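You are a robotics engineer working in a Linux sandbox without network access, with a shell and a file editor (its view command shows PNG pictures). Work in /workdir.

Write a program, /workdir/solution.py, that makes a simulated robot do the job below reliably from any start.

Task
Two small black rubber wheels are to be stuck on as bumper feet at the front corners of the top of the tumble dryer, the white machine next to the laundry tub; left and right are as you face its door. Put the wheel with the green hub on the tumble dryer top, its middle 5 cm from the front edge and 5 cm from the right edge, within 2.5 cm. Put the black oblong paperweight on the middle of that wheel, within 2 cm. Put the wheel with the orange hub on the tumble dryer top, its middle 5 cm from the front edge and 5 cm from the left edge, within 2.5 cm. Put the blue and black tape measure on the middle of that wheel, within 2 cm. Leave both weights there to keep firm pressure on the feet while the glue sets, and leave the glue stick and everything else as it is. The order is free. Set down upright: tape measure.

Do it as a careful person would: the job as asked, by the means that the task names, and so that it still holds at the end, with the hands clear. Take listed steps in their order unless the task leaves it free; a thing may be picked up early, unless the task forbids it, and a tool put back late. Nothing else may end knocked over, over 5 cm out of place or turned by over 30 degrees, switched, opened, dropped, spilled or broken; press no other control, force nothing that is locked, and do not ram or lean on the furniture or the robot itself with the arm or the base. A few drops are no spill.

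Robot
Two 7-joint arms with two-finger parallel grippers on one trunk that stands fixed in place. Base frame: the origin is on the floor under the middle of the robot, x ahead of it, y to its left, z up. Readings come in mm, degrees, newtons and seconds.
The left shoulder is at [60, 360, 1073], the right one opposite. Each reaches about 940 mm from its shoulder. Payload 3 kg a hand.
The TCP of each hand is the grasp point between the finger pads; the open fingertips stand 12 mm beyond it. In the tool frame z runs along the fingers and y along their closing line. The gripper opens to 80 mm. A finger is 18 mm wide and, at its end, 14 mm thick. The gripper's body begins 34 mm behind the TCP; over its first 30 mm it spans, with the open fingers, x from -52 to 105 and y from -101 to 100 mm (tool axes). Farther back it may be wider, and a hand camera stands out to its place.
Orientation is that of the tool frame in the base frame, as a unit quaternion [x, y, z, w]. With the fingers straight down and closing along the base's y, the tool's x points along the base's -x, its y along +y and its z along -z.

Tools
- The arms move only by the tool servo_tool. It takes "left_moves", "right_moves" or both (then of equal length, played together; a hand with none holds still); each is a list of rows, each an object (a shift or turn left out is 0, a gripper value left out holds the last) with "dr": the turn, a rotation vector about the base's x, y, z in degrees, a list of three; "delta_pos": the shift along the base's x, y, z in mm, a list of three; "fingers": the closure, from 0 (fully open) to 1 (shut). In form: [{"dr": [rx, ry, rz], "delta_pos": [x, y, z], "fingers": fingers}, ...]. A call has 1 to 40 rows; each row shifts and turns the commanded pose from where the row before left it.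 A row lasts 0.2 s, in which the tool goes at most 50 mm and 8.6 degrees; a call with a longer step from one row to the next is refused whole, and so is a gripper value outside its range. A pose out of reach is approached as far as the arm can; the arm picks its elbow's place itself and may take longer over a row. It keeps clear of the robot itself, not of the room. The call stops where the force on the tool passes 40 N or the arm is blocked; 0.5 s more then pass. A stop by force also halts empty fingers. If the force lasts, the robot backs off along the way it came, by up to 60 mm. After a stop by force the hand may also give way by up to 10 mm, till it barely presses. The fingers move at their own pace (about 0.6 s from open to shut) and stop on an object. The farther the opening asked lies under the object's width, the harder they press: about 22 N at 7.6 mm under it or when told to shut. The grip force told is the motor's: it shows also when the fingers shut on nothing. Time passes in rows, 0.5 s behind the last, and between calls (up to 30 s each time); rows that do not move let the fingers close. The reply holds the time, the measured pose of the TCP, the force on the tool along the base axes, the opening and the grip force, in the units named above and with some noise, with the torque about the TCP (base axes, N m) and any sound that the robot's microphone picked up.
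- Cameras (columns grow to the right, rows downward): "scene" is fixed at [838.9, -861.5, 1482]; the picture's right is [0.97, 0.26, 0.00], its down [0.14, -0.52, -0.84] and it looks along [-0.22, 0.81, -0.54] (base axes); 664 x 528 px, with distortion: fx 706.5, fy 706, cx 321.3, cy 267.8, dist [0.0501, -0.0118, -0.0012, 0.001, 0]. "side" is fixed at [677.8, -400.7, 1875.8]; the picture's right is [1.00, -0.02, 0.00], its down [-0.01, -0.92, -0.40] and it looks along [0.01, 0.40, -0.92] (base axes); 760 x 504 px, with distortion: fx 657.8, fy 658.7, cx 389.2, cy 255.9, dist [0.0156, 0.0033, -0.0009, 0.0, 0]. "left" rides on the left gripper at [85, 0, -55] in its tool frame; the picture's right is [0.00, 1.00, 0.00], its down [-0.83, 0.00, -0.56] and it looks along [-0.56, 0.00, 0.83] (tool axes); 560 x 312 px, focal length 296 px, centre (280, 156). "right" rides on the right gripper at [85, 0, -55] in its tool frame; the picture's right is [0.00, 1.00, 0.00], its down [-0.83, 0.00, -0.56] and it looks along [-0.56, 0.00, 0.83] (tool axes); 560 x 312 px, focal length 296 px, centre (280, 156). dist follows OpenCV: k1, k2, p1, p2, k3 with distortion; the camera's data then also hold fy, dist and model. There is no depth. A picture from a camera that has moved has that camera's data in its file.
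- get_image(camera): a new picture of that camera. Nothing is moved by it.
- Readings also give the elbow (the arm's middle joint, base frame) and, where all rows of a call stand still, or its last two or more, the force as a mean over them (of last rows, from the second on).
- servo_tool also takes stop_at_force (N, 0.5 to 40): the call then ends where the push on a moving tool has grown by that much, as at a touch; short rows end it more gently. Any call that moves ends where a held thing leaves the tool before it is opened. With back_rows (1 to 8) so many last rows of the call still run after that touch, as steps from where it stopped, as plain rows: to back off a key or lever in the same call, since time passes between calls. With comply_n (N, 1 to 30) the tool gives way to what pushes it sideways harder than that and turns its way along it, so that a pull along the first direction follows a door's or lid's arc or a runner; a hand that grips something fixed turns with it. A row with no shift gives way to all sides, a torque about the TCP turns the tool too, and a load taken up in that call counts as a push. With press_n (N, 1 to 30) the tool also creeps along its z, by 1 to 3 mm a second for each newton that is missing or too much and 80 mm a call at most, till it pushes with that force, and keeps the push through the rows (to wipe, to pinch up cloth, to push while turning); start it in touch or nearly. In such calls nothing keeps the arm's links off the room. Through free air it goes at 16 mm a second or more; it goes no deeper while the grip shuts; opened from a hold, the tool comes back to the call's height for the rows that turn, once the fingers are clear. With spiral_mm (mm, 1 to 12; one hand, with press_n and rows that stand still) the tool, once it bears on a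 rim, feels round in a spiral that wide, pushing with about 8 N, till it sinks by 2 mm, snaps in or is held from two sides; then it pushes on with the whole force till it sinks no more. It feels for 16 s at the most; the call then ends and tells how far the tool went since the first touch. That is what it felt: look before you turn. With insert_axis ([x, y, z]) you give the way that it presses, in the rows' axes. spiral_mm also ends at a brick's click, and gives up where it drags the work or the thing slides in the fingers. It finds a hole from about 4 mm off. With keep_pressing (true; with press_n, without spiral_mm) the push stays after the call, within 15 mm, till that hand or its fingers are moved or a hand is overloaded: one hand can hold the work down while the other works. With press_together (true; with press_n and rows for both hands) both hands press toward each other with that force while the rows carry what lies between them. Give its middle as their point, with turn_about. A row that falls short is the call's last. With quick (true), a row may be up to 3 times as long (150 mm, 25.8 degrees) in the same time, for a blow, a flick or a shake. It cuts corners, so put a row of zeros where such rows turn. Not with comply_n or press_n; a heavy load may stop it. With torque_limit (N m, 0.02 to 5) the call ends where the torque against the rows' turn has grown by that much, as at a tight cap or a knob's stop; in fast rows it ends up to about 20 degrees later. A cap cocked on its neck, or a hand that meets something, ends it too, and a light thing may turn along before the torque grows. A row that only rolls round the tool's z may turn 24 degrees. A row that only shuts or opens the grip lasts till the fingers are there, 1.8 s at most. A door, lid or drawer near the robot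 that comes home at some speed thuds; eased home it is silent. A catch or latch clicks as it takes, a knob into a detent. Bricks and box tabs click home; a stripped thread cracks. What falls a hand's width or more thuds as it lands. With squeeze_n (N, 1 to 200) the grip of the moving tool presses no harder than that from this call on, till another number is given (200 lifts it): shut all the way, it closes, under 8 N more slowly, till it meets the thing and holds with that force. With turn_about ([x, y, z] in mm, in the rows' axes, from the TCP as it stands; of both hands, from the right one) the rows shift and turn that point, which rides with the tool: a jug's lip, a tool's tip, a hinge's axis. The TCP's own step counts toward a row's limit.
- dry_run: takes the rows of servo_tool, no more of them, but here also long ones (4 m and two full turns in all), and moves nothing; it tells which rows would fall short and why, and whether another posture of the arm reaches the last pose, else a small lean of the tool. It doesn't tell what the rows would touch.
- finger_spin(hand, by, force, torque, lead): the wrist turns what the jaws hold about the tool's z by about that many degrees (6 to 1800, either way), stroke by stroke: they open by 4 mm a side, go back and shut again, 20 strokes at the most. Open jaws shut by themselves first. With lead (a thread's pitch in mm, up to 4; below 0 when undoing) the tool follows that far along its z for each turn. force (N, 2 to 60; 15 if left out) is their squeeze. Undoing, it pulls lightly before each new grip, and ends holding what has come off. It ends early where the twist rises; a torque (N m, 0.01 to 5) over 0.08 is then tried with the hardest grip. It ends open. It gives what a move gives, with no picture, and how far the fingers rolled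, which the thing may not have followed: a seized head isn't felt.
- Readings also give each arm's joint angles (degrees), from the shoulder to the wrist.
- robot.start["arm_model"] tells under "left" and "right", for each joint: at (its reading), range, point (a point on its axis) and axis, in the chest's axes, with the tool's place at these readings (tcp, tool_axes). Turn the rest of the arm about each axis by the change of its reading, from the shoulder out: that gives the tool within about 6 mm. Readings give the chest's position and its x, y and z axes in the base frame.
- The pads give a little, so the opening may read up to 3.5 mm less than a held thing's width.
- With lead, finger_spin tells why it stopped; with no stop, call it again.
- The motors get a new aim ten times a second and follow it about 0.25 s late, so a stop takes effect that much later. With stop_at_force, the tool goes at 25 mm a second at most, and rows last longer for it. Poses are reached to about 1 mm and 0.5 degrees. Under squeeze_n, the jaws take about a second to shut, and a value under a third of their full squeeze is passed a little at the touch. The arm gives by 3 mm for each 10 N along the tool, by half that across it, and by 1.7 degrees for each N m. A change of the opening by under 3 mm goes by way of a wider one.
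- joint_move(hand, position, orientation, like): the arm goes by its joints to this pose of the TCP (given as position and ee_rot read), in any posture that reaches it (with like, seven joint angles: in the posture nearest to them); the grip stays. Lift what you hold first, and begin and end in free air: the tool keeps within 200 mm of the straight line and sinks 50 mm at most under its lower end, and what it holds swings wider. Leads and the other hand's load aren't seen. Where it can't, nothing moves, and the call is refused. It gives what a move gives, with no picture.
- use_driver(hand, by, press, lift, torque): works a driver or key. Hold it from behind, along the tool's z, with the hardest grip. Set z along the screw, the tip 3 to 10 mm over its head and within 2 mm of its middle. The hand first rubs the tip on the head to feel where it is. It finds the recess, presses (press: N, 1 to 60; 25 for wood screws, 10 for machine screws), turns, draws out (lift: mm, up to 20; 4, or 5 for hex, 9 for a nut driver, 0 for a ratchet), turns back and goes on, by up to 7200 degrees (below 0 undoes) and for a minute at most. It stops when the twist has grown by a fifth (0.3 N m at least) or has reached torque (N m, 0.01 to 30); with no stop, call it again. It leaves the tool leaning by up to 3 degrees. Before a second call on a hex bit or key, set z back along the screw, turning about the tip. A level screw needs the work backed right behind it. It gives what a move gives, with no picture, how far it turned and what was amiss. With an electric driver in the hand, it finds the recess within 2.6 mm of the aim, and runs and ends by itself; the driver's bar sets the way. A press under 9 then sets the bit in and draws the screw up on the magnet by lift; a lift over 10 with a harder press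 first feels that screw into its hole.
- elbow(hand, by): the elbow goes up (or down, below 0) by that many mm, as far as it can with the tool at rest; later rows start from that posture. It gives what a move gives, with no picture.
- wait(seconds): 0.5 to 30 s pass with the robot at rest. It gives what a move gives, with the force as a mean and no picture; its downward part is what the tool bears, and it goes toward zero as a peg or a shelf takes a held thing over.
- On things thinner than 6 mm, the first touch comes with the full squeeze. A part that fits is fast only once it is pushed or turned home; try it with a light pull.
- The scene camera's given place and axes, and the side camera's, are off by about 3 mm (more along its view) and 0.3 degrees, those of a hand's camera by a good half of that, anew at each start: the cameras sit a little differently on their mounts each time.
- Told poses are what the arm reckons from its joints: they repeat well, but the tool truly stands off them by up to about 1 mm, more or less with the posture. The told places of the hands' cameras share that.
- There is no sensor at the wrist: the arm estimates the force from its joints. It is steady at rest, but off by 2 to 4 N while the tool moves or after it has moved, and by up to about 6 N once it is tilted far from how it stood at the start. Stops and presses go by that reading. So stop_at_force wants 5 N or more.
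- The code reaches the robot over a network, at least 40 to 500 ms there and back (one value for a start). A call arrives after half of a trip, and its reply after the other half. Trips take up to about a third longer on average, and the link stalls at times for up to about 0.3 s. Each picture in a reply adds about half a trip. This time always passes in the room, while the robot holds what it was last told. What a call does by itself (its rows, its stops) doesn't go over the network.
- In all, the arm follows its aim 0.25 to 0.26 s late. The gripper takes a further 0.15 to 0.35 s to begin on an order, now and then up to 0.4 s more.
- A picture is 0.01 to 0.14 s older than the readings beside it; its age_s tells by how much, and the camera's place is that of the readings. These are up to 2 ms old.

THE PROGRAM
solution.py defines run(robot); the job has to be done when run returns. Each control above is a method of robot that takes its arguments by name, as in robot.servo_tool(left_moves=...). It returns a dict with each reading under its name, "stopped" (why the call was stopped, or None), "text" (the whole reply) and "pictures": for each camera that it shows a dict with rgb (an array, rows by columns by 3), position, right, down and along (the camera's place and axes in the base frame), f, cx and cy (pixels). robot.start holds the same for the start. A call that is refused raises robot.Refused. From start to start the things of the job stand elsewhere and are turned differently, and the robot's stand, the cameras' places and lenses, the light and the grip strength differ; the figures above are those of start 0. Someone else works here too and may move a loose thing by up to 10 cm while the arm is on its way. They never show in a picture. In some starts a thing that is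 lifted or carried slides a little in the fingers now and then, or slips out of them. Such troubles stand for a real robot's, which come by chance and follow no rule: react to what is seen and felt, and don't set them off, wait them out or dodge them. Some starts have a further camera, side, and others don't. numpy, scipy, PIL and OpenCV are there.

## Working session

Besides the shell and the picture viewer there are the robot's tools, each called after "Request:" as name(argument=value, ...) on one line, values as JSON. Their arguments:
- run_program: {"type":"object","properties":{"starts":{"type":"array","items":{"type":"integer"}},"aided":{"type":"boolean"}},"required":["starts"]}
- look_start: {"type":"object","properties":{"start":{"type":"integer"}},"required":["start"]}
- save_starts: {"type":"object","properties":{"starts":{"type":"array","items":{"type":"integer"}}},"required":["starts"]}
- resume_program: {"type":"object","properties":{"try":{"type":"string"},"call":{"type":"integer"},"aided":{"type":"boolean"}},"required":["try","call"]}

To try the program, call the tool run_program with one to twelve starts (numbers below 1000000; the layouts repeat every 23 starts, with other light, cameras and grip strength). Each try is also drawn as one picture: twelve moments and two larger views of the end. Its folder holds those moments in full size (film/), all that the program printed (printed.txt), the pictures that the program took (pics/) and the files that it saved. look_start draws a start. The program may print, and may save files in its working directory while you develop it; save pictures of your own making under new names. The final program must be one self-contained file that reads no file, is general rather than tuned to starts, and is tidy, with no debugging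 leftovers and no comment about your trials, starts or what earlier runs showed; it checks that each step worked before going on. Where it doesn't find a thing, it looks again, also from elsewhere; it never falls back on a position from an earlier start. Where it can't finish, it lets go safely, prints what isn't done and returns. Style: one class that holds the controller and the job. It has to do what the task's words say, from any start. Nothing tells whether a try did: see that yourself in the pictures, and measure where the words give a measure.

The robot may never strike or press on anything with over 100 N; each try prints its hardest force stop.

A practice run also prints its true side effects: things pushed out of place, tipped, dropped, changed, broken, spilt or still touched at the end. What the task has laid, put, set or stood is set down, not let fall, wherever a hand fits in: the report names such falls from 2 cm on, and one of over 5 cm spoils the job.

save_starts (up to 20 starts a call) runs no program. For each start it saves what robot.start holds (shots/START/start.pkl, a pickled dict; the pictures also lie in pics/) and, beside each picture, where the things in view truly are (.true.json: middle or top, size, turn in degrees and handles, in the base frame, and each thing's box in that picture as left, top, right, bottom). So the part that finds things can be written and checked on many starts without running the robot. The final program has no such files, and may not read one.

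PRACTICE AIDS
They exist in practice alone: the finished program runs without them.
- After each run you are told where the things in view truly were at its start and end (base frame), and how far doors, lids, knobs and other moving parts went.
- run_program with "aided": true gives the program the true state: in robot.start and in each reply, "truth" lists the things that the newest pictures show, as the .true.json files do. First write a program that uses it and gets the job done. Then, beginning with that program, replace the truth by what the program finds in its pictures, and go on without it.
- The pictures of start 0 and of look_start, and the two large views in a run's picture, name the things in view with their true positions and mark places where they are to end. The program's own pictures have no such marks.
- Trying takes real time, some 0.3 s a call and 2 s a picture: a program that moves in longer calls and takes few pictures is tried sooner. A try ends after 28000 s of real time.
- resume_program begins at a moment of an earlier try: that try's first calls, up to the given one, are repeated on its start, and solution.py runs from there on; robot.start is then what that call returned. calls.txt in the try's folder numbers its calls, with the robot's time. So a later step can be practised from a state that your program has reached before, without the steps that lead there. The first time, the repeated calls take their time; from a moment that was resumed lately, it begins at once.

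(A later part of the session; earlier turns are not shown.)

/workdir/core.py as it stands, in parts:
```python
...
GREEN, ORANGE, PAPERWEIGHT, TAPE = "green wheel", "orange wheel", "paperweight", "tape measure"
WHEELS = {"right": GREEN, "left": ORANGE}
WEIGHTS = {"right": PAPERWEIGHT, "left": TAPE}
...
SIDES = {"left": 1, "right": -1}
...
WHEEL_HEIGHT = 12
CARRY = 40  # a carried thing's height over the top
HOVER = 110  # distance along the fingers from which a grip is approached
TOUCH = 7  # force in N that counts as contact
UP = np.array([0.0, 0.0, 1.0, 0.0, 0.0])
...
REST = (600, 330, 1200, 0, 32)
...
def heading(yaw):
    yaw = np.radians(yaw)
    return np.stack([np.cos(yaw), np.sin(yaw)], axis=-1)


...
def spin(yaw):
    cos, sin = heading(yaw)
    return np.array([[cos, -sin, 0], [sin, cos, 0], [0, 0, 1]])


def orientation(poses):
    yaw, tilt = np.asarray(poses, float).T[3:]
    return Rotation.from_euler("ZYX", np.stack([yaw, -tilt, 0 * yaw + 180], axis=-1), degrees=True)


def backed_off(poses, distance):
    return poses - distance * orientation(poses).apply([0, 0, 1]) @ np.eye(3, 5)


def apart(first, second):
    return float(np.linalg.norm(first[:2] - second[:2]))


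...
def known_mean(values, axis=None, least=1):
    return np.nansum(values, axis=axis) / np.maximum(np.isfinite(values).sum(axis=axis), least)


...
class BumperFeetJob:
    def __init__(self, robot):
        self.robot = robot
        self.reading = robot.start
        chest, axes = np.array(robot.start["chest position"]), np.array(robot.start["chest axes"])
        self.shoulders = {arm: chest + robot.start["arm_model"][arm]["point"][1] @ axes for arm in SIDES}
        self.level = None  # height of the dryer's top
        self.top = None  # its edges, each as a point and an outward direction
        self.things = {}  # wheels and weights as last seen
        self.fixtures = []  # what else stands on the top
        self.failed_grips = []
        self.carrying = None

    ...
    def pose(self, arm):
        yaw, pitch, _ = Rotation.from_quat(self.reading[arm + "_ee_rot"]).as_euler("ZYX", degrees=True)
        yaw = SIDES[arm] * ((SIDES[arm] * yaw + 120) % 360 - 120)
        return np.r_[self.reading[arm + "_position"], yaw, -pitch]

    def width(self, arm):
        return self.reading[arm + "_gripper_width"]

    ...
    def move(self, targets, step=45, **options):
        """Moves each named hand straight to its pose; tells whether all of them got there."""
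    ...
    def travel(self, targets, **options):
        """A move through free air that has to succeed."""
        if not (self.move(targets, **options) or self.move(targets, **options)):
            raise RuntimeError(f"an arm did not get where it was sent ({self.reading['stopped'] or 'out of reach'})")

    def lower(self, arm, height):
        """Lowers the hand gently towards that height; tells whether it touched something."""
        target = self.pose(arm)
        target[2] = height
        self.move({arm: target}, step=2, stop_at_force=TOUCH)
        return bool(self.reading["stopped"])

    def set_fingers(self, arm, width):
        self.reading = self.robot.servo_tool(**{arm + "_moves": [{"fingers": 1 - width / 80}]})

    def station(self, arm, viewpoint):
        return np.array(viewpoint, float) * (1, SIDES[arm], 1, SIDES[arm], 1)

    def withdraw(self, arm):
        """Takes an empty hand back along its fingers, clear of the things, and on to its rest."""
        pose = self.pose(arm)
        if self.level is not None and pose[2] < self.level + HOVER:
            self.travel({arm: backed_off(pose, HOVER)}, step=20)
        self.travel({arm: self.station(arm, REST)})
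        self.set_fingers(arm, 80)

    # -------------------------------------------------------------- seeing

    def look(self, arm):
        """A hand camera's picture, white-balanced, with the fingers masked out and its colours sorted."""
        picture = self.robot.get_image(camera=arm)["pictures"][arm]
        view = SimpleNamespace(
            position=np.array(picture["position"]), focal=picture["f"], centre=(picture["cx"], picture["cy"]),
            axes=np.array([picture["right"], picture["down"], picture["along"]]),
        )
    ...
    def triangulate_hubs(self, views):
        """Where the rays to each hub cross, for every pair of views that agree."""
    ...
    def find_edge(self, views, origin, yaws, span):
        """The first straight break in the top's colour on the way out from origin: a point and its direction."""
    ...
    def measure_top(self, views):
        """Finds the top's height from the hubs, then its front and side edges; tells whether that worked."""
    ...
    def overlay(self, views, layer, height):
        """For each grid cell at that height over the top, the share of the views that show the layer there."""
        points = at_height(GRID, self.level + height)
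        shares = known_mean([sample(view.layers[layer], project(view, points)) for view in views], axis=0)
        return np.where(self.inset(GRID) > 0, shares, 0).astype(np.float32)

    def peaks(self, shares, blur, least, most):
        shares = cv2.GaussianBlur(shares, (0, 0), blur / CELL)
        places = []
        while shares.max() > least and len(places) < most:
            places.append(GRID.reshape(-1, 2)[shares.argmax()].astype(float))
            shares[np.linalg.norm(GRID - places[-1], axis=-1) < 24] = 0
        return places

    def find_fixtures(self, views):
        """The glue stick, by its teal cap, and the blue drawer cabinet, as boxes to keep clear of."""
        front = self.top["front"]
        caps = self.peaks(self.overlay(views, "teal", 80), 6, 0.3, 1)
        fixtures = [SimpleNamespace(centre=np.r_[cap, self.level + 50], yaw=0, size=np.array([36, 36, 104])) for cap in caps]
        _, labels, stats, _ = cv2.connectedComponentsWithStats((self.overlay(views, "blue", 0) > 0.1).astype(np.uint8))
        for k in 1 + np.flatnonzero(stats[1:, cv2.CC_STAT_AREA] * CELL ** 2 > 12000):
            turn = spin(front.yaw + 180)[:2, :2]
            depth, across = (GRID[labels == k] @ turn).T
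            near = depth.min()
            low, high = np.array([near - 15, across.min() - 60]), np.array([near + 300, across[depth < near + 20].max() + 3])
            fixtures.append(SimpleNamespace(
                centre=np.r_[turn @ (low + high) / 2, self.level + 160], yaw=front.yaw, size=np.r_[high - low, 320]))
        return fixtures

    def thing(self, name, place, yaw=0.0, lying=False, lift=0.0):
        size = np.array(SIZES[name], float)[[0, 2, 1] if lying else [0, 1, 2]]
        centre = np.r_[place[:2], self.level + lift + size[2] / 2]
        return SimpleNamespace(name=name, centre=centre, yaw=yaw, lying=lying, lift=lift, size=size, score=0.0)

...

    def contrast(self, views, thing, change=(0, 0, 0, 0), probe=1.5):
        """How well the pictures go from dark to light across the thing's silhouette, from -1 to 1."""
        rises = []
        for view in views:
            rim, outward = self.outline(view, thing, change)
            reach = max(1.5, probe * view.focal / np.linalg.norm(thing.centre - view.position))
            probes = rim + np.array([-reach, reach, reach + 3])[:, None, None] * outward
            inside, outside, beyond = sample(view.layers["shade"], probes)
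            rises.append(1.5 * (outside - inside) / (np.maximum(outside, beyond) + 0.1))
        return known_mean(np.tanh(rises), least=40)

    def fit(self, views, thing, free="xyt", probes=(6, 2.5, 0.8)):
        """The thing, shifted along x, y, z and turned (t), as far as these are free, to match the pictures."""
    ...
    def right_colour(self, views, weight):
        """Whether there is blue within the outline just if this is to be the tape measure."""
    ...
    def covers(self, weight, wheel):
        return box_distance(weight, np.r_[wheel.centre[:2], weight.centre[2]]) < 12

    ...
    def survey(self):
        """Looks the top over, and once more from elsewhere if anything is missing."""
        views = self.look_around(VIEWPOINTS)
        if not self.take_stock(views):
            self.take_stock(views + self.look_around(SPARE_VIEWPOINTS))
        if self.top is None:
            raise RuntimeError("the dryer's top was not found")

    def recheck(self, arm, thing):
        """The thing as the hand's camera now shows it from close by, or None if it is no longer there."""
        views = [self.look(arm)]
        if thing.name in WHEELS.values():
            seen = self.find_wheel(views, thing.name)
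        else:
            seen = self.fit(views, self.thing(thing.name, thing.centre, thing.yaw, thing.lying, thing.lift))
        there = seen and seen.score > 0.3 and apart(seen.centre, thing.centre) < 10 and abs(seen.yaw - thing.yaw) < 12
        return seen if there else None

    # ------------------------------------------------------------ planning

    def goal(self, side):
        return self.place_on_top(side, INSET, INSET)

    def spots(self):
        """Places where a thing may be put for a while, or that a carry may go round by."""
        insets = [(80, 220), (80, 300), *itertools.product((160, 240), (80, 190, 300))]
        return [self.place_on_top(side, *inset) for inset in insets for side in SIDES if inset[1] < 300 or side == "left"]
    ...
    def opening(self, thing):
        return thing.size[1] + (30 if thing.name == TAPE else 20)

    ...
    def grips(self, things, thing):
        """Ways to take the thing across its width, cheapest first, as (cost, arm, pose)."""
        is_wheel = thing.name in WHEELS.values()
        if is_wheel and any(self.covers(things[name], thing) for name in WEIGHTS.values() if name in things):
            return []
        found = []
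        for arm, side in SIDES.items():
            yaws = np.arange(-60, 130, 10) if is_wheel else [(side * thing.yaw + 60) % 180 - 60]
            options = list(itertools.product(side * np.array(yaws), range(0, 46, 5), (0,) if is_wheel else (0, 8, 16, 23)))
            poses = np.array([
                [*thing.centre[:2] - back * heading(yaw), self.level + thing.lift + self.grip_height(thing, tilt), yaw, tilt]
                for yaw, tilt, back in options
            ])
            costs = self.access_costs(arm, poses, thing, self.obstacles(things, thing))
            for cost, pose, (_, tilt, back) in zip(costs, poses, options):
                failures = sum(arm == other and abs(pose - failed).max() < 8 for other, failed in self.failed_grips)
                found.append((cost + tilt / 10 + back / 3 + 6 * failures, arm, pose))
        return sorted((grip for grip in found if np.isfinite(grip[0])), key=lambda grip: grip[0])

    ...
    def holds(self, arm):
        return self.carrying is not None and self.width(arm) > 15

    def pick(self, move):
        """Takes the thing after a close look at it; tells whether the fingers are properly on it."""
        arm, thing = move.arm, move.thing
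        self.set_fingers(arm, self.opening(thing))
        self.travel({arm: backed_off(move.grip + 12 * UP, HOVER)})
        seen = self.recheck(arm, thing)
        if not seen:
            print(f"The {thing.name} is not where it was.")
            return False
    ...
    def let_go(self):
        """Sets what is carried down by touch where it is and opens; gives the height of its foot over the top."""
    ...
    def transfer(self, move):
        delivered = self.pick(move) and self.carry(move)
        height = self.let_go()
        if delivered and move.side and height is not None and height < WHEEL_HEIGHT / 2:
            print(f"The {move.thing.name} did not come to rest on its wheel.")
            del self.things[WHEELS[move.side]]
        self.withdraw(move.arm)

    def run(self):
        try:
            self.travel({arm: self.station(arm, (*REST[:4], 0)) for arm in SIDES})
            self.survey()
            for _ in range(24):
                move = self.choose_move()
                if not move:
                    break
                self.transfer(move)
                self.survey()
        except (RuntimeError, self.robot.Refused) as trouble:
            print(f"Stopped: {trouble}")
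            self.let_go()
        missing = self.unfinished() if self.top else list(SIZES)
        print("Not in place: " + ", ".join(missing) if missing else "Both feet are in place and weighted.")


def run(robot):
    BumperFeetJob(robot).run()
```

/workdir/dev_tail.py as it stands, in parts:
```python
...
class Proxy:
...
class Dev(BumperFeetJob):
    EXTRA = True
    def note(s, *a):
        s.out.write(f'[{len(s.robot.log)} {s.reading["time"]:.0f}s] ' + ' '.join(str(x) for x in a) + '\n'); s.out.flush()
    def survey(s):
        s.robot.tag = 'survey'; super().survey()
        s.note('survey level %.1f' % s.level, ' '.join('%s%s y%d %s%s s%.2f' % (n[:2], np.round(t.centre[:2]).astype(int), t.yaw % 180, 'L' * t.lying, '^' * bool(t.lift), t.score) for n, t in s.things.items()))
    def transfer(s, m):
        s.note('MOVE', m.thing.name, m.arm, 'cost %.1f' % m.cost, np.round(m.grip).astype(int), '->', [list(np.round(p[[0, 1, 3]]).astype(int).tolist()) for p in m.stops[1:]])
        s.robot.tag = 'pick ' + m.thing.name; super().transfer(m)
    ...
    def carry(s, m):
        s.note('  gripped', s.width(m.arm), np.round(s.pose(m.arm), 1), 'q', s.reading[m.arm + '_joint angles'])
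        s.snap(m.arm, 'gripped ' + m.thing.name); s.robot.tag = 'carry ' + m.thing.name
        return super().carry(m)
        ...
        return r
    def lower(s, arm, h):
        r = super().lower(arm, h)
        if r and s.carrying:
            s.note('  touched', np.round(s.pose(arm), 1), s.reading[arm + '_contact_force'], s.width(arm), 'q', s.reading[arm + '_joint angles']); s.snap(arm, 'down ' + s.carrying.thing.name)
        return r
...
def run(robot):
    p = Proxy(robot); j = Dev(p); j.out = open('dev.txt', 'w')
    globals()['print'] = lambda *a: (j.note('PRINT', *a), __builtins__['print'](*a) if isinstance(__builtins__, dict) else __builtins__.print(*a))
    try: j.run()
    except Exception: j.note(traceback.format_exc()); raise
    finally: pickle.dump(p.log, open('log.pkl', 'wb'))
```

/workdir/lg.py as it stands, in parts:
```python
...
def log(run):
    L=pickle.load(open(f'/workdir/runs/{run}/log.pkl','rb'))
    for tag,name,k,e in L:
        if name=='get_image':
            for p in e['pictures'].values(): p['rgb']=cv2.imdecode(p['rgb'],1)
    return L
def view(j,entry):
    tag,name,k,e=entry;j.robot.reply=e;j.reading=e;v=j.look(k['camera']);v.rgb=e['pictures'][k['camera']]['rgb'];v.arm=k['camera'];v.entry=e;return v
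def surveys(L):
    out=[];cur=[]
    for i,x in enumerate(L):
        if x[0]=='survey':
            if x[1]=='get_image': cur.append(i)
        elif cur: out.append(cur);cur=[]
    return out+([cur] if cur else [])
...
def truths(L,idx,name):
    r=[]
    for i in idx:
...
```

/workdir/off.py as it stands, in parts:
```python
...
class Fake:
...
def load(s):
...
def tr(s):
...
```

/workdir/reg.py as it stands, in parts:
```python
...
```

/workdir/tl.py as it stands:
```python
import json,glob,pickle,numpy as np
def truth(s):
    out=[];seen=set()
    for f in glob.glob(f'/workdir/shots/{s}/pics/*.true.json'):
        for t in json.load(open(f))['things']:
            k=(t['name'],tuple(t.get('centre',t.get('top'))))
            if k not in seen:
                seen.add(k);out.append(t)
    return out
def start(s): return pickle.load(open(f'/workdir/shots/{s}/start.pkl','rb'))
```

```bash
cd /workdir && sed -i 's/stats\[1:, cv2.CC_STAT_AREA\] \* CELL \*\* 2 > 12000/stats[1:, cv2.CC_STAT_WIDTH] * CELL > 125/' core.py && cat > d4.py <<'EOF'
from off import *
from lg import show,draw
j,V=load(56)
o=j.find_edge
def fe(*a):
    r=o(*a);print(a[1],r);return r
j.find_edge=fe
print(j.measure_top(V),j.triangulate_hubs(V))
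j,V=load(9);j.measure_top(V);j.fixtures=j.find_fixtures(V)
d=j.overlay(V,'dark',33);print(j.peaks(d,14,.4,12))
t=j.fit(V,j.thing(TAPE,np.array([831,219.])),'xyzt');print(t,j.right_colour(V,t))
for p in j.peaks(d,14,.4,12):
    t=j.thing(TAPE,p);print(p,j.right_colour(V,t),[round(float(j.contrast(V,j.thing(TAPE,p,y),probe=10)),2) for y in range(0,180,20)],j.fit(V,t,'xyt',(10,5)).centre)
EOF
python3 d4.py
```

```text
[591.5 -42.9] namespace(point=array([567.5, -42.9]), yaw=np.float64(180.0), out=array([-1.,  0.]))
[687.5 -42.9] namespace(point=array([686.6,   9.1]), yaw=np.float64(91.0), out=array([-0.,  1.]))
[687.5 -42.9] namespace(point=array([ 687.5, -340.9]), yaw=np.float64(270.0), out=array([-0., -1.]))
[ 687.  -165.9] namespace(point=array([ 567. , -164.8]), yaw=np.float64(179.5), out=array([-1.,  0.]))
False [[ 588.6 -110.8  859.3]
 [ 594.3   25.   857.8]]
[array([ 895., -282.]), array([820., 225.]), array([844., 228.]), array([ 919., -282.]), array([1057., -207.]), array([808., 204.]), array([ 871., -282.]), array([1054., -231.]), array([1003., -195.]), array([1054., -255.]), array([1033., -198.]), array([1081., -207.])]
namespace(name='tape measure', centre=array([832. , 218.9, 886.4]), yaw=np.float64(0.03762155345331604), lying=False, lift=0.0, size=array([72., 32., 67.]), score=np.float64(0.5193098733013538)) True
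[ 895. -282.] False [0.48, 0.38, 0.33, 0.33, 0.21, 0.18, 0.18, 0.23, 0.36] [ 894.3 -278.8  886.8]
[820. 225.] True [0.04, 0.11, 0.21, 0.24, 0.17, 0.08, 0.03, 0.03, 0.05] [832.  219.  886.8]
[844. 228.] True [0.06, 0.09, 0.12, 0.08, 0.17, 0.14, 0.07, 0.08, -0.0] [832.  218.9 886.8]
[ 919. -282.] False [0.24, 0.16, 0.07, 0.0, -0.14, -0.12, -0.04, 0.05, 0.22] [ 894.9 -277.5  886.8]
[1057. -207.] True [0.03, 0.06, 0.1, 0.13, 0.14, 0.16, 0.15, 0.17, 0.08] [1089.6 -193.8  886.8]
[808. 204.] True [0.07, 0.05, 0.11, 0.23, 0.28, 0.16, 0.11, 0.08, 0.1] [832.2 218.8 886.8]
[ 871. -282.] False [0.2, 0.04, -0.01, -0.03, -0.06, -0.05, 0.03, 0.11, 0.18] [ 894.5 -278.9  886.8]
[1054. -231.] True [-0.14, -0.02, 0.02, 0.08, 0.09, 0.09, 0.01, -0.07, -0.19] [1089.6 -193.9  886.8]
[1003. -195.] True [0.24, 0.19, 0.12, 0.07, 0.13, 0.11, 0.12, 0.23, 0.24] [ 997.3 -176.3  886.8]
[1054. -255.] True [0.03, 0.06, 0.06, 0.1, 0.1, 0.06, 0.0, -0.01, 0.01] [1060.8 -262.2  886.8]
[1033. -198.] True [0.22, 0.24, 0.15, 0.13, 0.11, 0.04, 0.08, 0.19, 0.18] [1034.3 -194.6  886.8]
[1081. -207.] True [0.06, 0.11, 0.11, 0.13, 0.19, 0.18, 0.18, 0.2, 0.12] [1092.8 -194.6  886.8]
```

```bash
cd /workdir && cat > ed.py <<'EOF'
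class Ed:
    def __init__(s,f='core.py'): s.f=f;s.s=open(f).read()
    def rep(s,a,b):
        assert s.s.count(a)==1,(s.s.count(a),a)
        s.s=s.s.replace(a,b)
    def between(s,a,b,new):
        assert s.s.count(a)==1,(s.s.count(a),a)
        i=s.s.index(a);k=s.s.index(b,i);s.s=s.s[:i]+new+s.s[k:]
    def save(s): open(s.f,'w').write(s.s)
EOF
python3 - <<'EOF'
from ed import Ed
e=Ed()
e.between("        breaks = known_mean(np.minimum(breaks","        k, n = np.unravel",'''        breaks = np.array(breaks)
        straight = (known_mean(np.heaviside(breaks - 0.06, 0), axis=(0, 3), least=30) > 0.65).any(axis=0)
        if not straight.any():
            return None
        first = straight.argmax()
        strength = cv2.GaussianBlur(known_mean(np.minimum(breaks, 0.4), axis=(0, 3), least=30), (5, 1), 0)[:, first:first + 9]
''')
e.rep("front.point - 120 * front.out, fine - 90 * sign, (-100, 100))","front.point - 160 * front.out, fine - 90 * sign, (-145, 145))")
e.between("        guesses = [self.things[name]] if","        weights = [weight for weight in weights if weight.score",'''        guesses = [self.things[name]] if name in self.things else []
        for seed, lying in itertools.product(self.peaks(dark, 14, 0.4, 10), (False, True)):
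            if self.right_colour(views, self.thing(name, seed)):
                guesses += [self.thing(name, seed, yaw, lying) for yaw in range(YAW0, 180, 45)]
        weights = guesses
        for free, probes, most in (("xyt", (10,), None), ("xyt", (5,), 10), ("xyzt", (3, 1), 4)):
            weights = sorted((self.fit(views, weight, free, probes) for weight in weights[:most]), key=lambda weight: -weight.score)
''')
e.rep("CELL = 3\n","CELL = 3\nYAW0 = 22\n")
e.save()
EOF
python3 off.py 2>&1 | sed 's/np.float64//g; s/array//g; s/000000000[0-9]*//g' | grep -v wheel | grep -v " 36 104" | cut -c1-110;OMP_NUM_THREADS=1 python3 reg.py '008*' | awk 'NR%3==0 || /!!|MISS|L /'
```

```text
2 True level 851.4 t 0.4 [([-25.2,  -4.4]), ([  1.3, -10.7])] [(183.0), (91.0), (273.5)]
    fix [ 252.  -236.9  161.4] [315. 210. 320.] 94.46718816578573 -131.96180262462843
    paperweight (([1. , 0.6, 3.2]), 180, True, (0.52)) t 1.0
    tape measure (([ 2.1, -0.1, -2.3]), 0, False, (0.64)) t 0.9
4 True level 848.7 t 0.4 [([0.1, 2.4]), ([-4.3,  0.4])] [(179.5), (90.0), (271.0)]
    fix [ 255.6 -245.   158.7] [315.  215.8 320. ] 98.13295502068058 -137.08292258512205
    paperweight (([ 2.6,  1.7, -0.7]), 181, False, (0.62)) t 0.7
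    tape measure (([ 4.6,  4.9, -6.4]), 179, False, (0.52)) t 1.5
9 True level 853.3 t 0.4 [([-1.1, -1.7]), ([-1.1,  2.3])] [(180.0), (90.0), (271.0)]
    fix [ 253.5 -243.5  163.3] [315. 213. 320.] 96.0 -137.
    paperweight (([ 1.4,  1. , -0.7]), 1, False, (0.64)) t 0.9
    tape measure (([ 0.8, -0.3,  3.5]), 180, False, (0.52)) t 1.3
14 True level 856.7 t 0.4 [([-1.9, -8.6]), ([-1.9,  2.4])] [(180.0), (90.5), (271.0)]
    fix [ 253.5 -242.5  166.7] [315. 213. 320.] 96.0 -136.
    paperweight (([-0.1,  0.7,  6.6]), 180, False, (0.6)) t 0.9
    tape measure (([-0.9, -1.5,  3.6]), -1, False, (0.51)) t 1.5
17 True level 852.4 t 0.4 [([-6. ,  1.8]), ([-6. ,  2.8])] [(180.0), (90.0), (270.5)]
    fix [ 255.5 -245.   162.4] [315. 216. 320.] 98.0 -137.0
    paperweight (([0. , 1.2, 2.7]), 180, False, (0.66)) t 1.1
    tape measure (([-0.2,  1.7,  4. ]), 0, False, (0.67)) t 1.1
18 True level 853.0 t 0.3 [([-4. , -3.7]), ([-4. ,  5.2])] [(180.0), (90.0), (269.5)]
    fix [ 248.5 -247.5  163. ] [315. 219. 320.] 91. -138.
    paperweight (([-0.7,  2.9,  3.9]), 180, False, (0.56)) t 0.9
    tape measure (([-0.5, -0.6,  1.6]), 1, False, (0.51)) t 1.3
21 True level 851.8 t 0.4 [([-1.5, -0.9]), ([-1.5,  4.1])] [(180.0), (89.5), (270.0)]
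    fix [ 254.5 -246.5  161.8] [315. 213. 320.] 97.0 -140.
    paperweight (([1.2, 1.3, 1.7]), 180, False, (0.65)) t 1.0
    tape measure (([2.1, 0.6, 0.5]), 179, False, (0.64)) t 1.3
35 True level 851.9 t 0.4 [([-2.4, -1.9]), ([-2.4,  3. ])] [(180.0), (90.0), (269.5)]
    fix [ 253.5 -249.5  161.9] [315. 219. 320.] 96. -140.
    paperweight (([1.5, 0.1, 2.5]), 180, False, (0.65)) t 0.5
    tape measure (([ 1. , -0.3,  1.7]), 180, False, (0.49)) t 1.6
53 True level 851.0 t 0.4 [([-9.2, -0.8]), ([-9.2,  2.1])] [(180.0), (90.0), (269.5)]
    fix [ 252.5 -249.   161. ] [315. 222. 320.] 95.0 -138.0
    paperweight (([-0.6, -0.5, -0.8]), 180, False, (0.63)) t 1.3
    tape measure (([-1.4,  0.7,  1.6]), 179, False, (0.63)) t 1.2
56 True level 846.6 t 0.4 [([-3.7, 15.3]), ([-3.7,  0.1])] [(180.0), (87.0), (269.5)]
    fix [ 256.5 -252.5  156.6] [315. 219. 320.] 99.0 -143.
    paperweight (([ 1.2, -2.5, -1.6]), 0, False, (0.62)) t 0.9
    tape measure (([ 1. , -1.1, -3.5]), 180, False, (0.55)) t 1.4
008_start0 49 gr 3/0.58 or 1/0.65 pa 3/0.47 ta 2/0.58 t3.9
008_start0 100 gr 3/0.58 or 0/0.65 pa 3/0.51L ta 1/0.49 t3.8
008_start0 126 gr 2/0.58 or 0/0.65 pa 3/0.55 ta 1/0.49 t3.8
008_start19 52 gr 1/0.66 or 2/0.61 pa 0/0.58 ta 1/0.45 t3.8
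008_start22 2 gr 2/0.69 or 2/0.69 pa 2/0.63 ta 1/0.56 t4.7
008_start22 68 gr 2/0.69 or 2/0.69 pa 1/0.65 ta 1/0.53 t3.8
008_start22 126 gr 2/0.68 or 2/0.68 pa 1/0.57 ta 1/0.52 t3.5
008_start4 2 gr 3/0.61 or 3/0.60 pa 3/0.61 ta 3/0.46 t3.8
008_start4 73 gr 4/0.56 or 2/0.55 pa 3/0.63 ta 3/0.47 t3.1
```

```bash
cd /workdir && python3 - <<'EOF'
from ed import Ed
e=Ed()
e.between("        strength = cv2.GaussianBlur(known_mean","        k, n = np.unravel",'''        strength = known_mean(np.minimum(breaks, 0.3), axis=0).mean(axis=-1)
        strength = cv2.GaussianBlur(strength, (5, 1), 0)[:, first:first + 9]
''')
e.between("        front = self.find_edge(views, hubs","    def place_on_top",'''        middle, yaws, half = hubs[:, :2].mean(axis=0), 180 + np.arange(-20, 21, 2.0), 150
        for slack in (np.arange(-3, 3.1), np.zeros(1)):
            front = self.find_edge(views, middle, yaws, (20 - half, half - 20))
            if front is None:
                return False
            origin = front.point - 160 * front.out
            sides = {side: self.find_edge(views, origin, front.yaw - 90 * sign + slack, (-145, 145)) for side, sign in SIDES.items()}
            if None in sides.values():
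                return False
            middle, yaws = (sides["left"].point + sides["right"].point) / 2, front.yaw + np.arange(-4, 4.1, 0.5)
            half = apart(middle, sides["left"].point)
        if 250 < half < 350:
            self.top = {"front": front, **sides}
        return self.top is not None

''')
e.between("        for seed, lying in itertools.product(self.peaks(dark","        weights = guesses",'''        stances = [(yaw, False) for yaw in range(YAW0, 180, 45)] + [(yaw, True) for yaw in range(0, 360, 90) if name == TAPE]
        for seed in self.peaks(dark, 14, 0.4, 10):
            if self.right_colour(views, self.thing(name, seed)):
                guesses += [self.thing(name, seed, *stance) for stance in stances]
''')
e.rep("Tries the weight's shape, standing and lying on its side, at each dark patch on the top.","Tries the weight's shape at each dark patch on the top; the tape measure may also lie on its side.")
e.rep("REST = (600, 330, 1200, 0, 32)","REST = (630, 330, 1200, 0, 33)")
e.rep("((720, 140, 1200, 0, 48), (610, 140, 1220, 0, 36), REST)","((730, 140, 1200, 0, 48), (630, 140, 1220, 0, 35), REST)")
e.save()
EOF
python3 off.py 2>&1 | sed 's/np.float64//g; s/array//g; s/000000000[0-9]*//g' | grep -v wheel | grep -v " fix" | cut -c1-110; cat > d5.py <<'EOF'
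from lg import *
import os
for run in sorted(os.path.basename(r) for a in sys.argv[1:] for r in glob.glob('runs/'+a)):
    L=log(run);c=np.array(tr(int(run.split('start')[1]))['tumble dryer top']['top']);o=[]
    for idx in surveys(L)[:N] if (N:=2) else []:
        j=BumperFeetJob(Fake());ok=j.measure_top([view(j,L[i]) for i in idx])
        o.append((round(float(j.level-850),1),[np.round(j.goal(sd)-c[:2]-(-233,250*sg)).astype(int).tolist() for sd,sg in SIDES.items()]) if ok else 'FAIL')
    print(run,o)
EOF
python3 d5.py '008*'
```

```text
2 True level 851.4 t 0.4 [([-1.9, -2.9]), ([-1.9,  1.1])] [(180.0), (90.0), (270.0)]
    paperweight (([1. , 1.3, 3.8]), 0, False, (0.64)) t 0.6
    tape measure (([ 2.1, -0.1, -2.3]), 0, False, (0.64)) t 0.9
4 True level 848.7 t 0.3 [([-0.8,  1.4]), ([-0.8,  3.4])] [(180.0), (90.0), (270.0)]
    paperweight (([ 2.6,  1.7, -0.7]), 181, False, (0.62)) t 0.5
    tape measure (([ 4.6,  4.9, -6.4]), 179, False, (0.52)) t 1.6
9 True level 853.3 t 0.3 [([-1.6, -1.7]), ([-1.6,  6.3])] [(180.0), (90.0), (270.0)]
    paperweight (([ 1.4,  1. , -0.7]), 1, False, (0.64)) t 0.6
    tape measure (([ 0.8, -0.3,  3.5]), 180, False, (0.52)) t 1.2
14 True level 856.7 t 0.3 [([-1.3, -6.7]), ([-1.3,  5.3])] [(180.0), (90.0), (270.0)]
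    paperweight (([-0.1,  0.7,  6.6]), 180, False, (0.6)) t 0.6
    tape measure (([-0.9, -1.5,  3.6]), -1, False, (0.51)) t 1.5
17 True level 852.4 t 0.3 [([-7.3,  0.8]), ([-7.3,  2.8])] [(180.0), (90.0), (270.0)]
    paperweight (([0. , 1.2, 2.7]), 180, False, (0.66)) t 0.7
    tape measure (([-0.2,  1.7,  4. ]), 0, False, (0.67)) t 1.1
18 True level 853.0 t 0.3 [([-3.3, -3.7]), ([-3.3,  6.3])] [(180.0), (90.0), (270.0)]
    paperweight (([-0.4,  2.5,  3.2]), 0, False, (0.56)) t 0.5
    tape measure (([-0.5, -0.6,  1.6]), 1, False, (0.51)) t 1.2
21 True level 851.8 t 0.3 [([-2.8, -0.9]), ([-2.8,  5.1])] [(180.0), (90.0), (270.0)]
    paperweight (([1.2, 1.3, 1.7]), 180, False, (0.65)) t 0.7
    tape measure (([2.1, 0.6, 0.5]), 179, False, (0.64)) t 1.3
35 True level 851.9 t 0.4 [([-1.1, -1.9]), ([-1.1,  2.1])] [(180.0), (90.0), (270.0)]
    paperweight (([1.5, 0.1, 2.5]), 180, False, (0.65)) t 0.3
    tape measure (([ 1. , -0.3,  1.7]), 180, False, (0.49)) t 1.6
53 True level 851.0 t 0.3 [([-5.7,  0.1]), ([-10.1,   4.1])] [(179.5), (89.5), (269.5)]
    paperweight (([-0.6, -0.5, -0.8]), 180, False, (0.63)) t 0.8
    tape measure (([-1.4,  0.7,  1.6]), 179, False, (0.63)) t 1.2
56 True level 846.6 t 0.4 [([-3.2,  2.1]), ([-3.2, -1.9])] [(180.0), (90.0), (270.0)]
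    paperweight (([ 1.2, -2.5, -1.6]), 0, False, (0.62)) t 0.7
    tape measure (([ 1. , -1.1, -3.5]), 180, False, (0.55)) t 1.5
008_start0 [(2.5, [[-5, -3], [-5, 5]]), (3.5, [[-5, -2], [-5, 6]])]
008_start19 [(-0.6, [[-3, -2], [-3, 2]]), (-0.3, [[-5, -1], [-5, 3]])]
008_start22 [(-0.3, [[-3, 1], [-3, 5]]), (-0.3, [[-5, 1], [-5, 3]])]
008_start4 [(-0.8, [[0, 4], [-4, 4]]), (-1.8, [[-2, 3], [-2, 3]])]
```

```bash
cd /workdir && cat > d6.py <<'EOF'
from lg import *
import os
for run in sorted(os.path.basename(r) for a in sys.argv[1:] for r in glob.glob('runs/'+a)):
    L=log(run);j=BumperFeetJob(Fake());j.level=850.3
    for i,x in enumerate(L):
        if x[1]=='get_image' and x[0].split()[0] in('gripped','carry','down') and 'wheel' not in x[0]:
            v=view(j,x);n=x[0].split(' ',1)[1];T=truths(L,[i],n);p=j.pose(v.arm)
            if not T: continue
            t=T[0];q=j.thing(n,np.array(t['centre'],float),p[3]);q.centre=np.array(t['centre'],float)
            loc=(q.centre-p[:3])@spin(p[3]);q.centre-=spin(p[3])@[0,loc[1],0]
            o=[]
            for pr in (0.6,1.2,2.5):
                dx=np.arange(-30,31.);c=np.array([j.contrast([v],q,np.r_[d*heading(p[3]),0,0],pr) for d in dx])
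                o.append((int(dx[c.argmax()]),round(float(c.max()),2),round(float(c[abs(dx)<4].max()),2)))
            print(run[4:],i,x[0][:12],'tilt %2.0f'%p[4],'in hand',loc,'pitch',t['tilt'],o)
EOF
python3 d6.py '008*'
```

```text
start0 88 gripped tape tilt  5 in hand [  0.2   0.6 -11.4] pitch 0 [(-3, 0.2, 0.2), (0, 0.36, 0.36), (2, 0.53, 0.53)]
start0 91 carry tape m tilt  5 in hand [  0.4   0.2 -10.6] pitch 0 [(0, 0.4, 0.4), (0, 0.57, 0.57), (-1, 0.62, 0.62)]
start0 94 down tape me tilt  5 in hand [  0.2  -0.3 -10.5] pitch 0 [(0, 0.21, 0.21), (0, 0.4, 0.4), (1, 0.54, 0.54)]
start0 114 gripped pape tilt 40 in hand [ 0.8  0.  -5.6] pitch 0 [(1, 0.1, 0.1), (1, 0.22, 0.22), (10, 0.33, 0.28)]
start0 117 carry paperw tilt 40 in hand [ 1.   0.4 -5.7] pitch 0 [(1, 0.17, 0.17), (1, 0.29, 0.29), (2, 0.41, 0.41)]
start0 120 down paperwe tilt 40 in hand [ 0.4  0.2 -5.7] pitch 1 [(1, 0.13, 0.13), (1, 0.24, 0.24), (3, 0.35, 0.35)]
start19 66 gripped pape tilt -0 in hand [ 1.5 -0.7 -1.4] pitch 0 [(1, 0.23, 0.23), (1, 0.32, 0.32), (3, 0.39, 0.39)]
start19 69 carry paperw tilt -0 in hand [ 1.  -0.4 -0.6] pitch 0 [(2, 0.36, 0.36), (2, 0.47, 0.47), (2, 0.49, 0.49)]
start19 72 down paperwe tilt -0 in hand [ 1.8 -0.8 -1.2] pitch 0 [(1, 0.25, 0.25), (1, 0.4, 0.4), (3, 0.47, 0.47)]
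start19 92 gripped tape tilt 20 in hand [ -1.5  -0.4 -10.6] pitch 1 [(1, 0.25, 0.25), (1, 0.33, 0.33), (3, 0.42, 0.42)]
start19 95 carry tape m tilt 20 in hand [ -1.8  -0.3 -10.3] pitch 1 [(2, 0.25, 0.25), (1, 0.43, 0.43), (1, 0.51, 0.51)]
start19 98 down tape me tilt 20 in hand [ -0.8  -0.6 -10.6] pitch 0 [(0, 0.23, 0.23), (0, 0.34, 0.34), (2, 0.42, 0.42)]
start22 58 gripped tape tilt 15 in hand [ -1.5  -0.8 -10. ] pitch 0 [(4, 0.15, 0.14), (2, 0.24, 0.24), (0, 0.42, 0.42)]
start22 62 down tape me tilt 15 in hand [-0.8 -0.8 -9.5] pitch 1 [(3, 0.18, 0.18), (1, 0.3, 0.3), (1, 0.42, 0.42)]
start22 98 gripped pape tilt 40 in hand [-0.4  0.1 -5.2] pitch 0 [(3, 0.08, 0.08), (0, 0.13, 0.13), (8, 0.33, 0.32)]
start22 101 carry paperw tilt 40 in hand [ 0.3  0.1 -5.5] pitch 0 [(0, 0.13, 0.13), (0, 0.21, 0.21), (1, 0.34, 0.34)]
start22 104 down paperwe tilt 40 in hand [-0.3  0.5 -5.3] pitch 0 [(1, 0.14, 0.14), (0, 0.18, 0.18), (1, 0.29, 0.29)]
start22 166 gripped tape tilt 15 in hand [ -0.8  -1.2 -11.8] pitch 0 [(3, 0.18, 0.18), (2, 0.26, 0.26), (-1, 0.44, 0.44)]
start22 169 carry tape m tilt 15 in hand [ -1.4  -0.6 -11.5] pitch 0 [(1, 0.19, 0.19), (1, 0.32, 0.32), (-1, 0.54, 0.54)]
start22 172 down tape me tilt 15 in hand [ -0.7   0.  -12.1] pitch 0 [(3, 0.16, 0.16), (3, 0.23, 0.23), (-1, 0.43, 0.43)]
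```

```bash
cd /workdir && python3 - <<'EOF'
from ed import Ed
e=Ed()
e.rep("CELL = 3\nYAW0 = 22\n","CELL = 3\n")
e.rep("range(YAW0, 180, 45)","range(0, 180, 45)")
e.rep("        self.failed_grips = []\n","        self.postures = {}  # joint angles of the arms at rest\n        self.failed_grips = []\n")
e.between("    def withdraw(self, arm):","    # -------------------------------------------------------------- seeing",'''    def withdraw(self, arm):
        """Takes an empty hand back along its fingers, clear of the things, and on to its usual rest posture."""
        pose, rest = self.pose(arm), self.station(arm, REST)
        if pose[2] < self.level + HOVER:
            self.travel({arm: backed_off(pose, HOVER)}, step=20)
        self.travel({arm: (self.pose(arm) + rest) / 2})
        try:
            self.reading = self.robot.joint_move(
                hand=arm, position=rest[:3].tolist(), orientation=orientation(rest).as_quat().tolist(), like=self.postures[arm])
        except self.robot.Refused:
            self.travel({arm: rest})
        self.set_fingers(arm, 80)

''')
e.between("    def recheck(self","    # ------------------------------------------------------------ planning",'''    def recheck(self, arm, thing):
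        """The thing as the hand's camera now shows it from close by, or None if it is no longer there."""
        views = [self.look(arm)]
        expected = self.thing(thing.name, thing.centre, thing.yaw, thing.lying, thing.lift)
        seen = self.fit(views, expected, "xy" if thing.name in WHEELS.values() else "xyt", (5, 2.5, 1.2))
        if seen.score > 0.25 and apart(seen.centre, thing.centre) < 10 and abs(seen.yaw - thing.yaw) < 12:
            return seen
        print(f"The {thing.name} is not where it was.")
        return None

    def held_centre(self, move):
        """Where the middle of the weight that rests on its wheel is: it may have slid along between the fingers."""
        views, pose = [self.look(move.arm)], self.pose(move.arm)
        places = pose[:2] + np.arange(-36, 37)[:, None] * heading(pose[3])
        return max(places, key=lambda place: self.contrast(views, self.thing(move.thing.name, place, pose[3], lift=WHEEL_HEIGHT)))

''')
e.rep("def contrast(self, views, thing, change=(0, 0, 0, 0), probe=1.5)","def contrast(self, views, thing, change=(0, 0, 0, 0), probe=1.2)")
e.rep('''        if is_wheel and any(self.covers(things[name], thing) for name in WEIGHTS.values() if name in things):
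''','''        if thing.lying or is_wheel and any(self.covers(things[name], thing) for name in WEIGHTS.values() if name in things):
''')
e.between("    def pick(self, move):","    def run(self):",'''    def approach(self, move):
        """Brings the open hand down round the thing, looking at it again on the way; tells whether it got there."""
        arm, thing, grip = move.arm, move.thing, move.grip
        is_wheel = thing.name in WHEELS.values()
        self.set_fingers(arm, self.opening(thing))
        arrived = self.move({arm: backed_off(grip + 12 * UP, HOVER)})
        for distance in (45, 0):
            if arrived:
                seen = self.recheck(arm, thing)
                if not seen:
                    return False
                grip = move.grip + np.r_[(seen.centre - thing.centre)[:2], 0, seen.yaw - thing.yaw, 0]
                arrived = self.move({arm: backed_off(grip + 12 * UP, distance)}, step=5, stop_at_force=TOUCH + 3)
        if arrived and self.lower(arm, grip[2] - 12 * is_wheel):
            self.move({arm: self.pose(arm) + 2 * UP})
            error = self.pose(arm)[2] - grip[2]
            arrived = abs(error) < 9
            if arrived and is_wheel:
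                self.level += error
        if not arrived:
            print(f"The hand did not get down to the {thing.name}.")
            self.failed_grips.append((arm, move.grip))
        return arrived

    def grasp(self, move):
        """Shuts the fingers and fits the carry to where they really are; tells whether they are on the thing."""
        arm, thing = move.arm, move.thing
        shift = self.pose(arm) - move.grip
        self.set_fingers(arm, 0)
        if abs(self.width(arm) - thing.size[1]) > 10:
            print(f"The fingers did not close on the {thing.name}.")
            self.failed_grips.append((arm, move.grip))
            self.set_fingers(arm, self.opening(thing))
            return False
        move.stops = [move.stops[0] + shift] + [stop + shift[2] * UP for stop in move.stops[1:]]
        self.carrying = move
        return True

    def carry(self, move):
        """Takes the held thing to just over its place; a weight's wheel is looked at again on the way."""
        arm, stops = move.arm, list(move.stops)
        while stops:
            arrived = self.move({arm: stops.pop(0)}, step=15)
            if not self.holds(arm):
                print(f"The {move.thing.name} slipped out of the fingers.")
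                return False
            if not arrived:
                print(f"The carry of the {move.thing.name} was cut short.")
                return False
            if move.side and len(stops) == 1:
                wheel = self.things[WHEELS[move.side]]
                seen = self.recheck(arm, wheel)
                if not seen:
                    return False
                self.things[wheel.name] = seen
                stops[0][:2] += (seen.centre - wheel.centre)[:2]
        return True

    def set_down(self, move):
        """Lowers the held thing till it touches; gives how far the hand then is above its height at the bare top."""
        on_top = move.stops[0][2] - CARRY
        self.lower(move.arm, on_top - 12)
        return self.pose(move.arm)[2] - on_top

    def seat(self, move):
        """Sets a weight on its wheel, and again a little to one side if it is not over the middle."""
        arm, wheel = move.arm, self.things[WHEELS[move.side]]
        for tries_left in (2, 1, 0):
            height = self.set_down(move)
            if not self.holds(arm):
                return
            if height < WHEEL_HEIGHT / 2:
                print(f"The {move.thing.name} did not come to rest on its wheel.")
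                del self.things[wheel.name]
                return
            error = wheel.centre[:2] - self.held_centre(move)
            if np.linalg.norm(error) < 6 or not tries_left:
                return
            raised = self.pose(arm) + 10 * UP
            if self.move({arm: raised}, step=5):
                self.move({arm: raised + np.r_[error, 0, 0, 0]}, step=5)

    def transfer(self, move):
        """Makes the move as far as it goes; whatever happens, the hand ends empty and at rest."""
        if self.approach(move) and self.grasp(move):
            if self.carry(move) and move.side:
                self.seat(move)
            elif self.holds(move.arm):
                self.set_down(move)
            self.release(move)
        self.withdraw(move.arm)

    def release(self, move):
        if self.holds(move.arm):
            self.set_fingers(move.arm, self.opening(move.thing))
        self.carrying = None

''')
e.rep('''            self.survey()
            for _''','''            self.survey()
            self.postures = {arm: list(self.reading[arm + "_joint angles"]) for arm in SIDES}
            for _''')
e.rep('''            self.let_go()
''','''            if self.carrying:
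                self.set_down(self.carrying)
                self.release(self.carrying)
''')
e.save()
e=Ed('dev_tail.py')
e.between("    def lower(s, arm, h):","def run(robot):",'''    def set_down(s, m):
        r = super().set_down(m); arm = m.arm
        s.note('  touched h %.1f' % r, np.round(s.pose(arm), 1), s.reading[arm + '_contact_force'], s.width(arm), 'q', np.round(s.reading[arm + '_joint angles']).astype(int)); s.robot.tag = 'down ' + m.thing.name
        return r
    def held_centre(s, m):
        r = super().held_centre(m); s.note('  held at', np.round((r - s.pose(m.arm)[:2]) @ heading(s.pose(m.arm)[3]), 1)); return r
    def withdraw(s, arm):
        s.robot.tag = 'withdraw'; super().withdraw(arm)
''')
e.rep("np.round(s.pose(m.arm), 1), 'q', s.reading[m.arm + '_joint angles'])","np.round(s.pose(m.arm), 1), 'q', np.round(s.reading[m.arm + '_joint angles']).astype(int))")
e.rep("    p = Proxy(robot);","    np.set_printoptions(suppress=True); p = Proxy(robot);")
e.rep("    EXTRA = True","    EXTRA = False")
e.save()
EOF
cat core.py dev_tail.py > solution.py; python3 -c "import solution"
```

```text
(no output)
```

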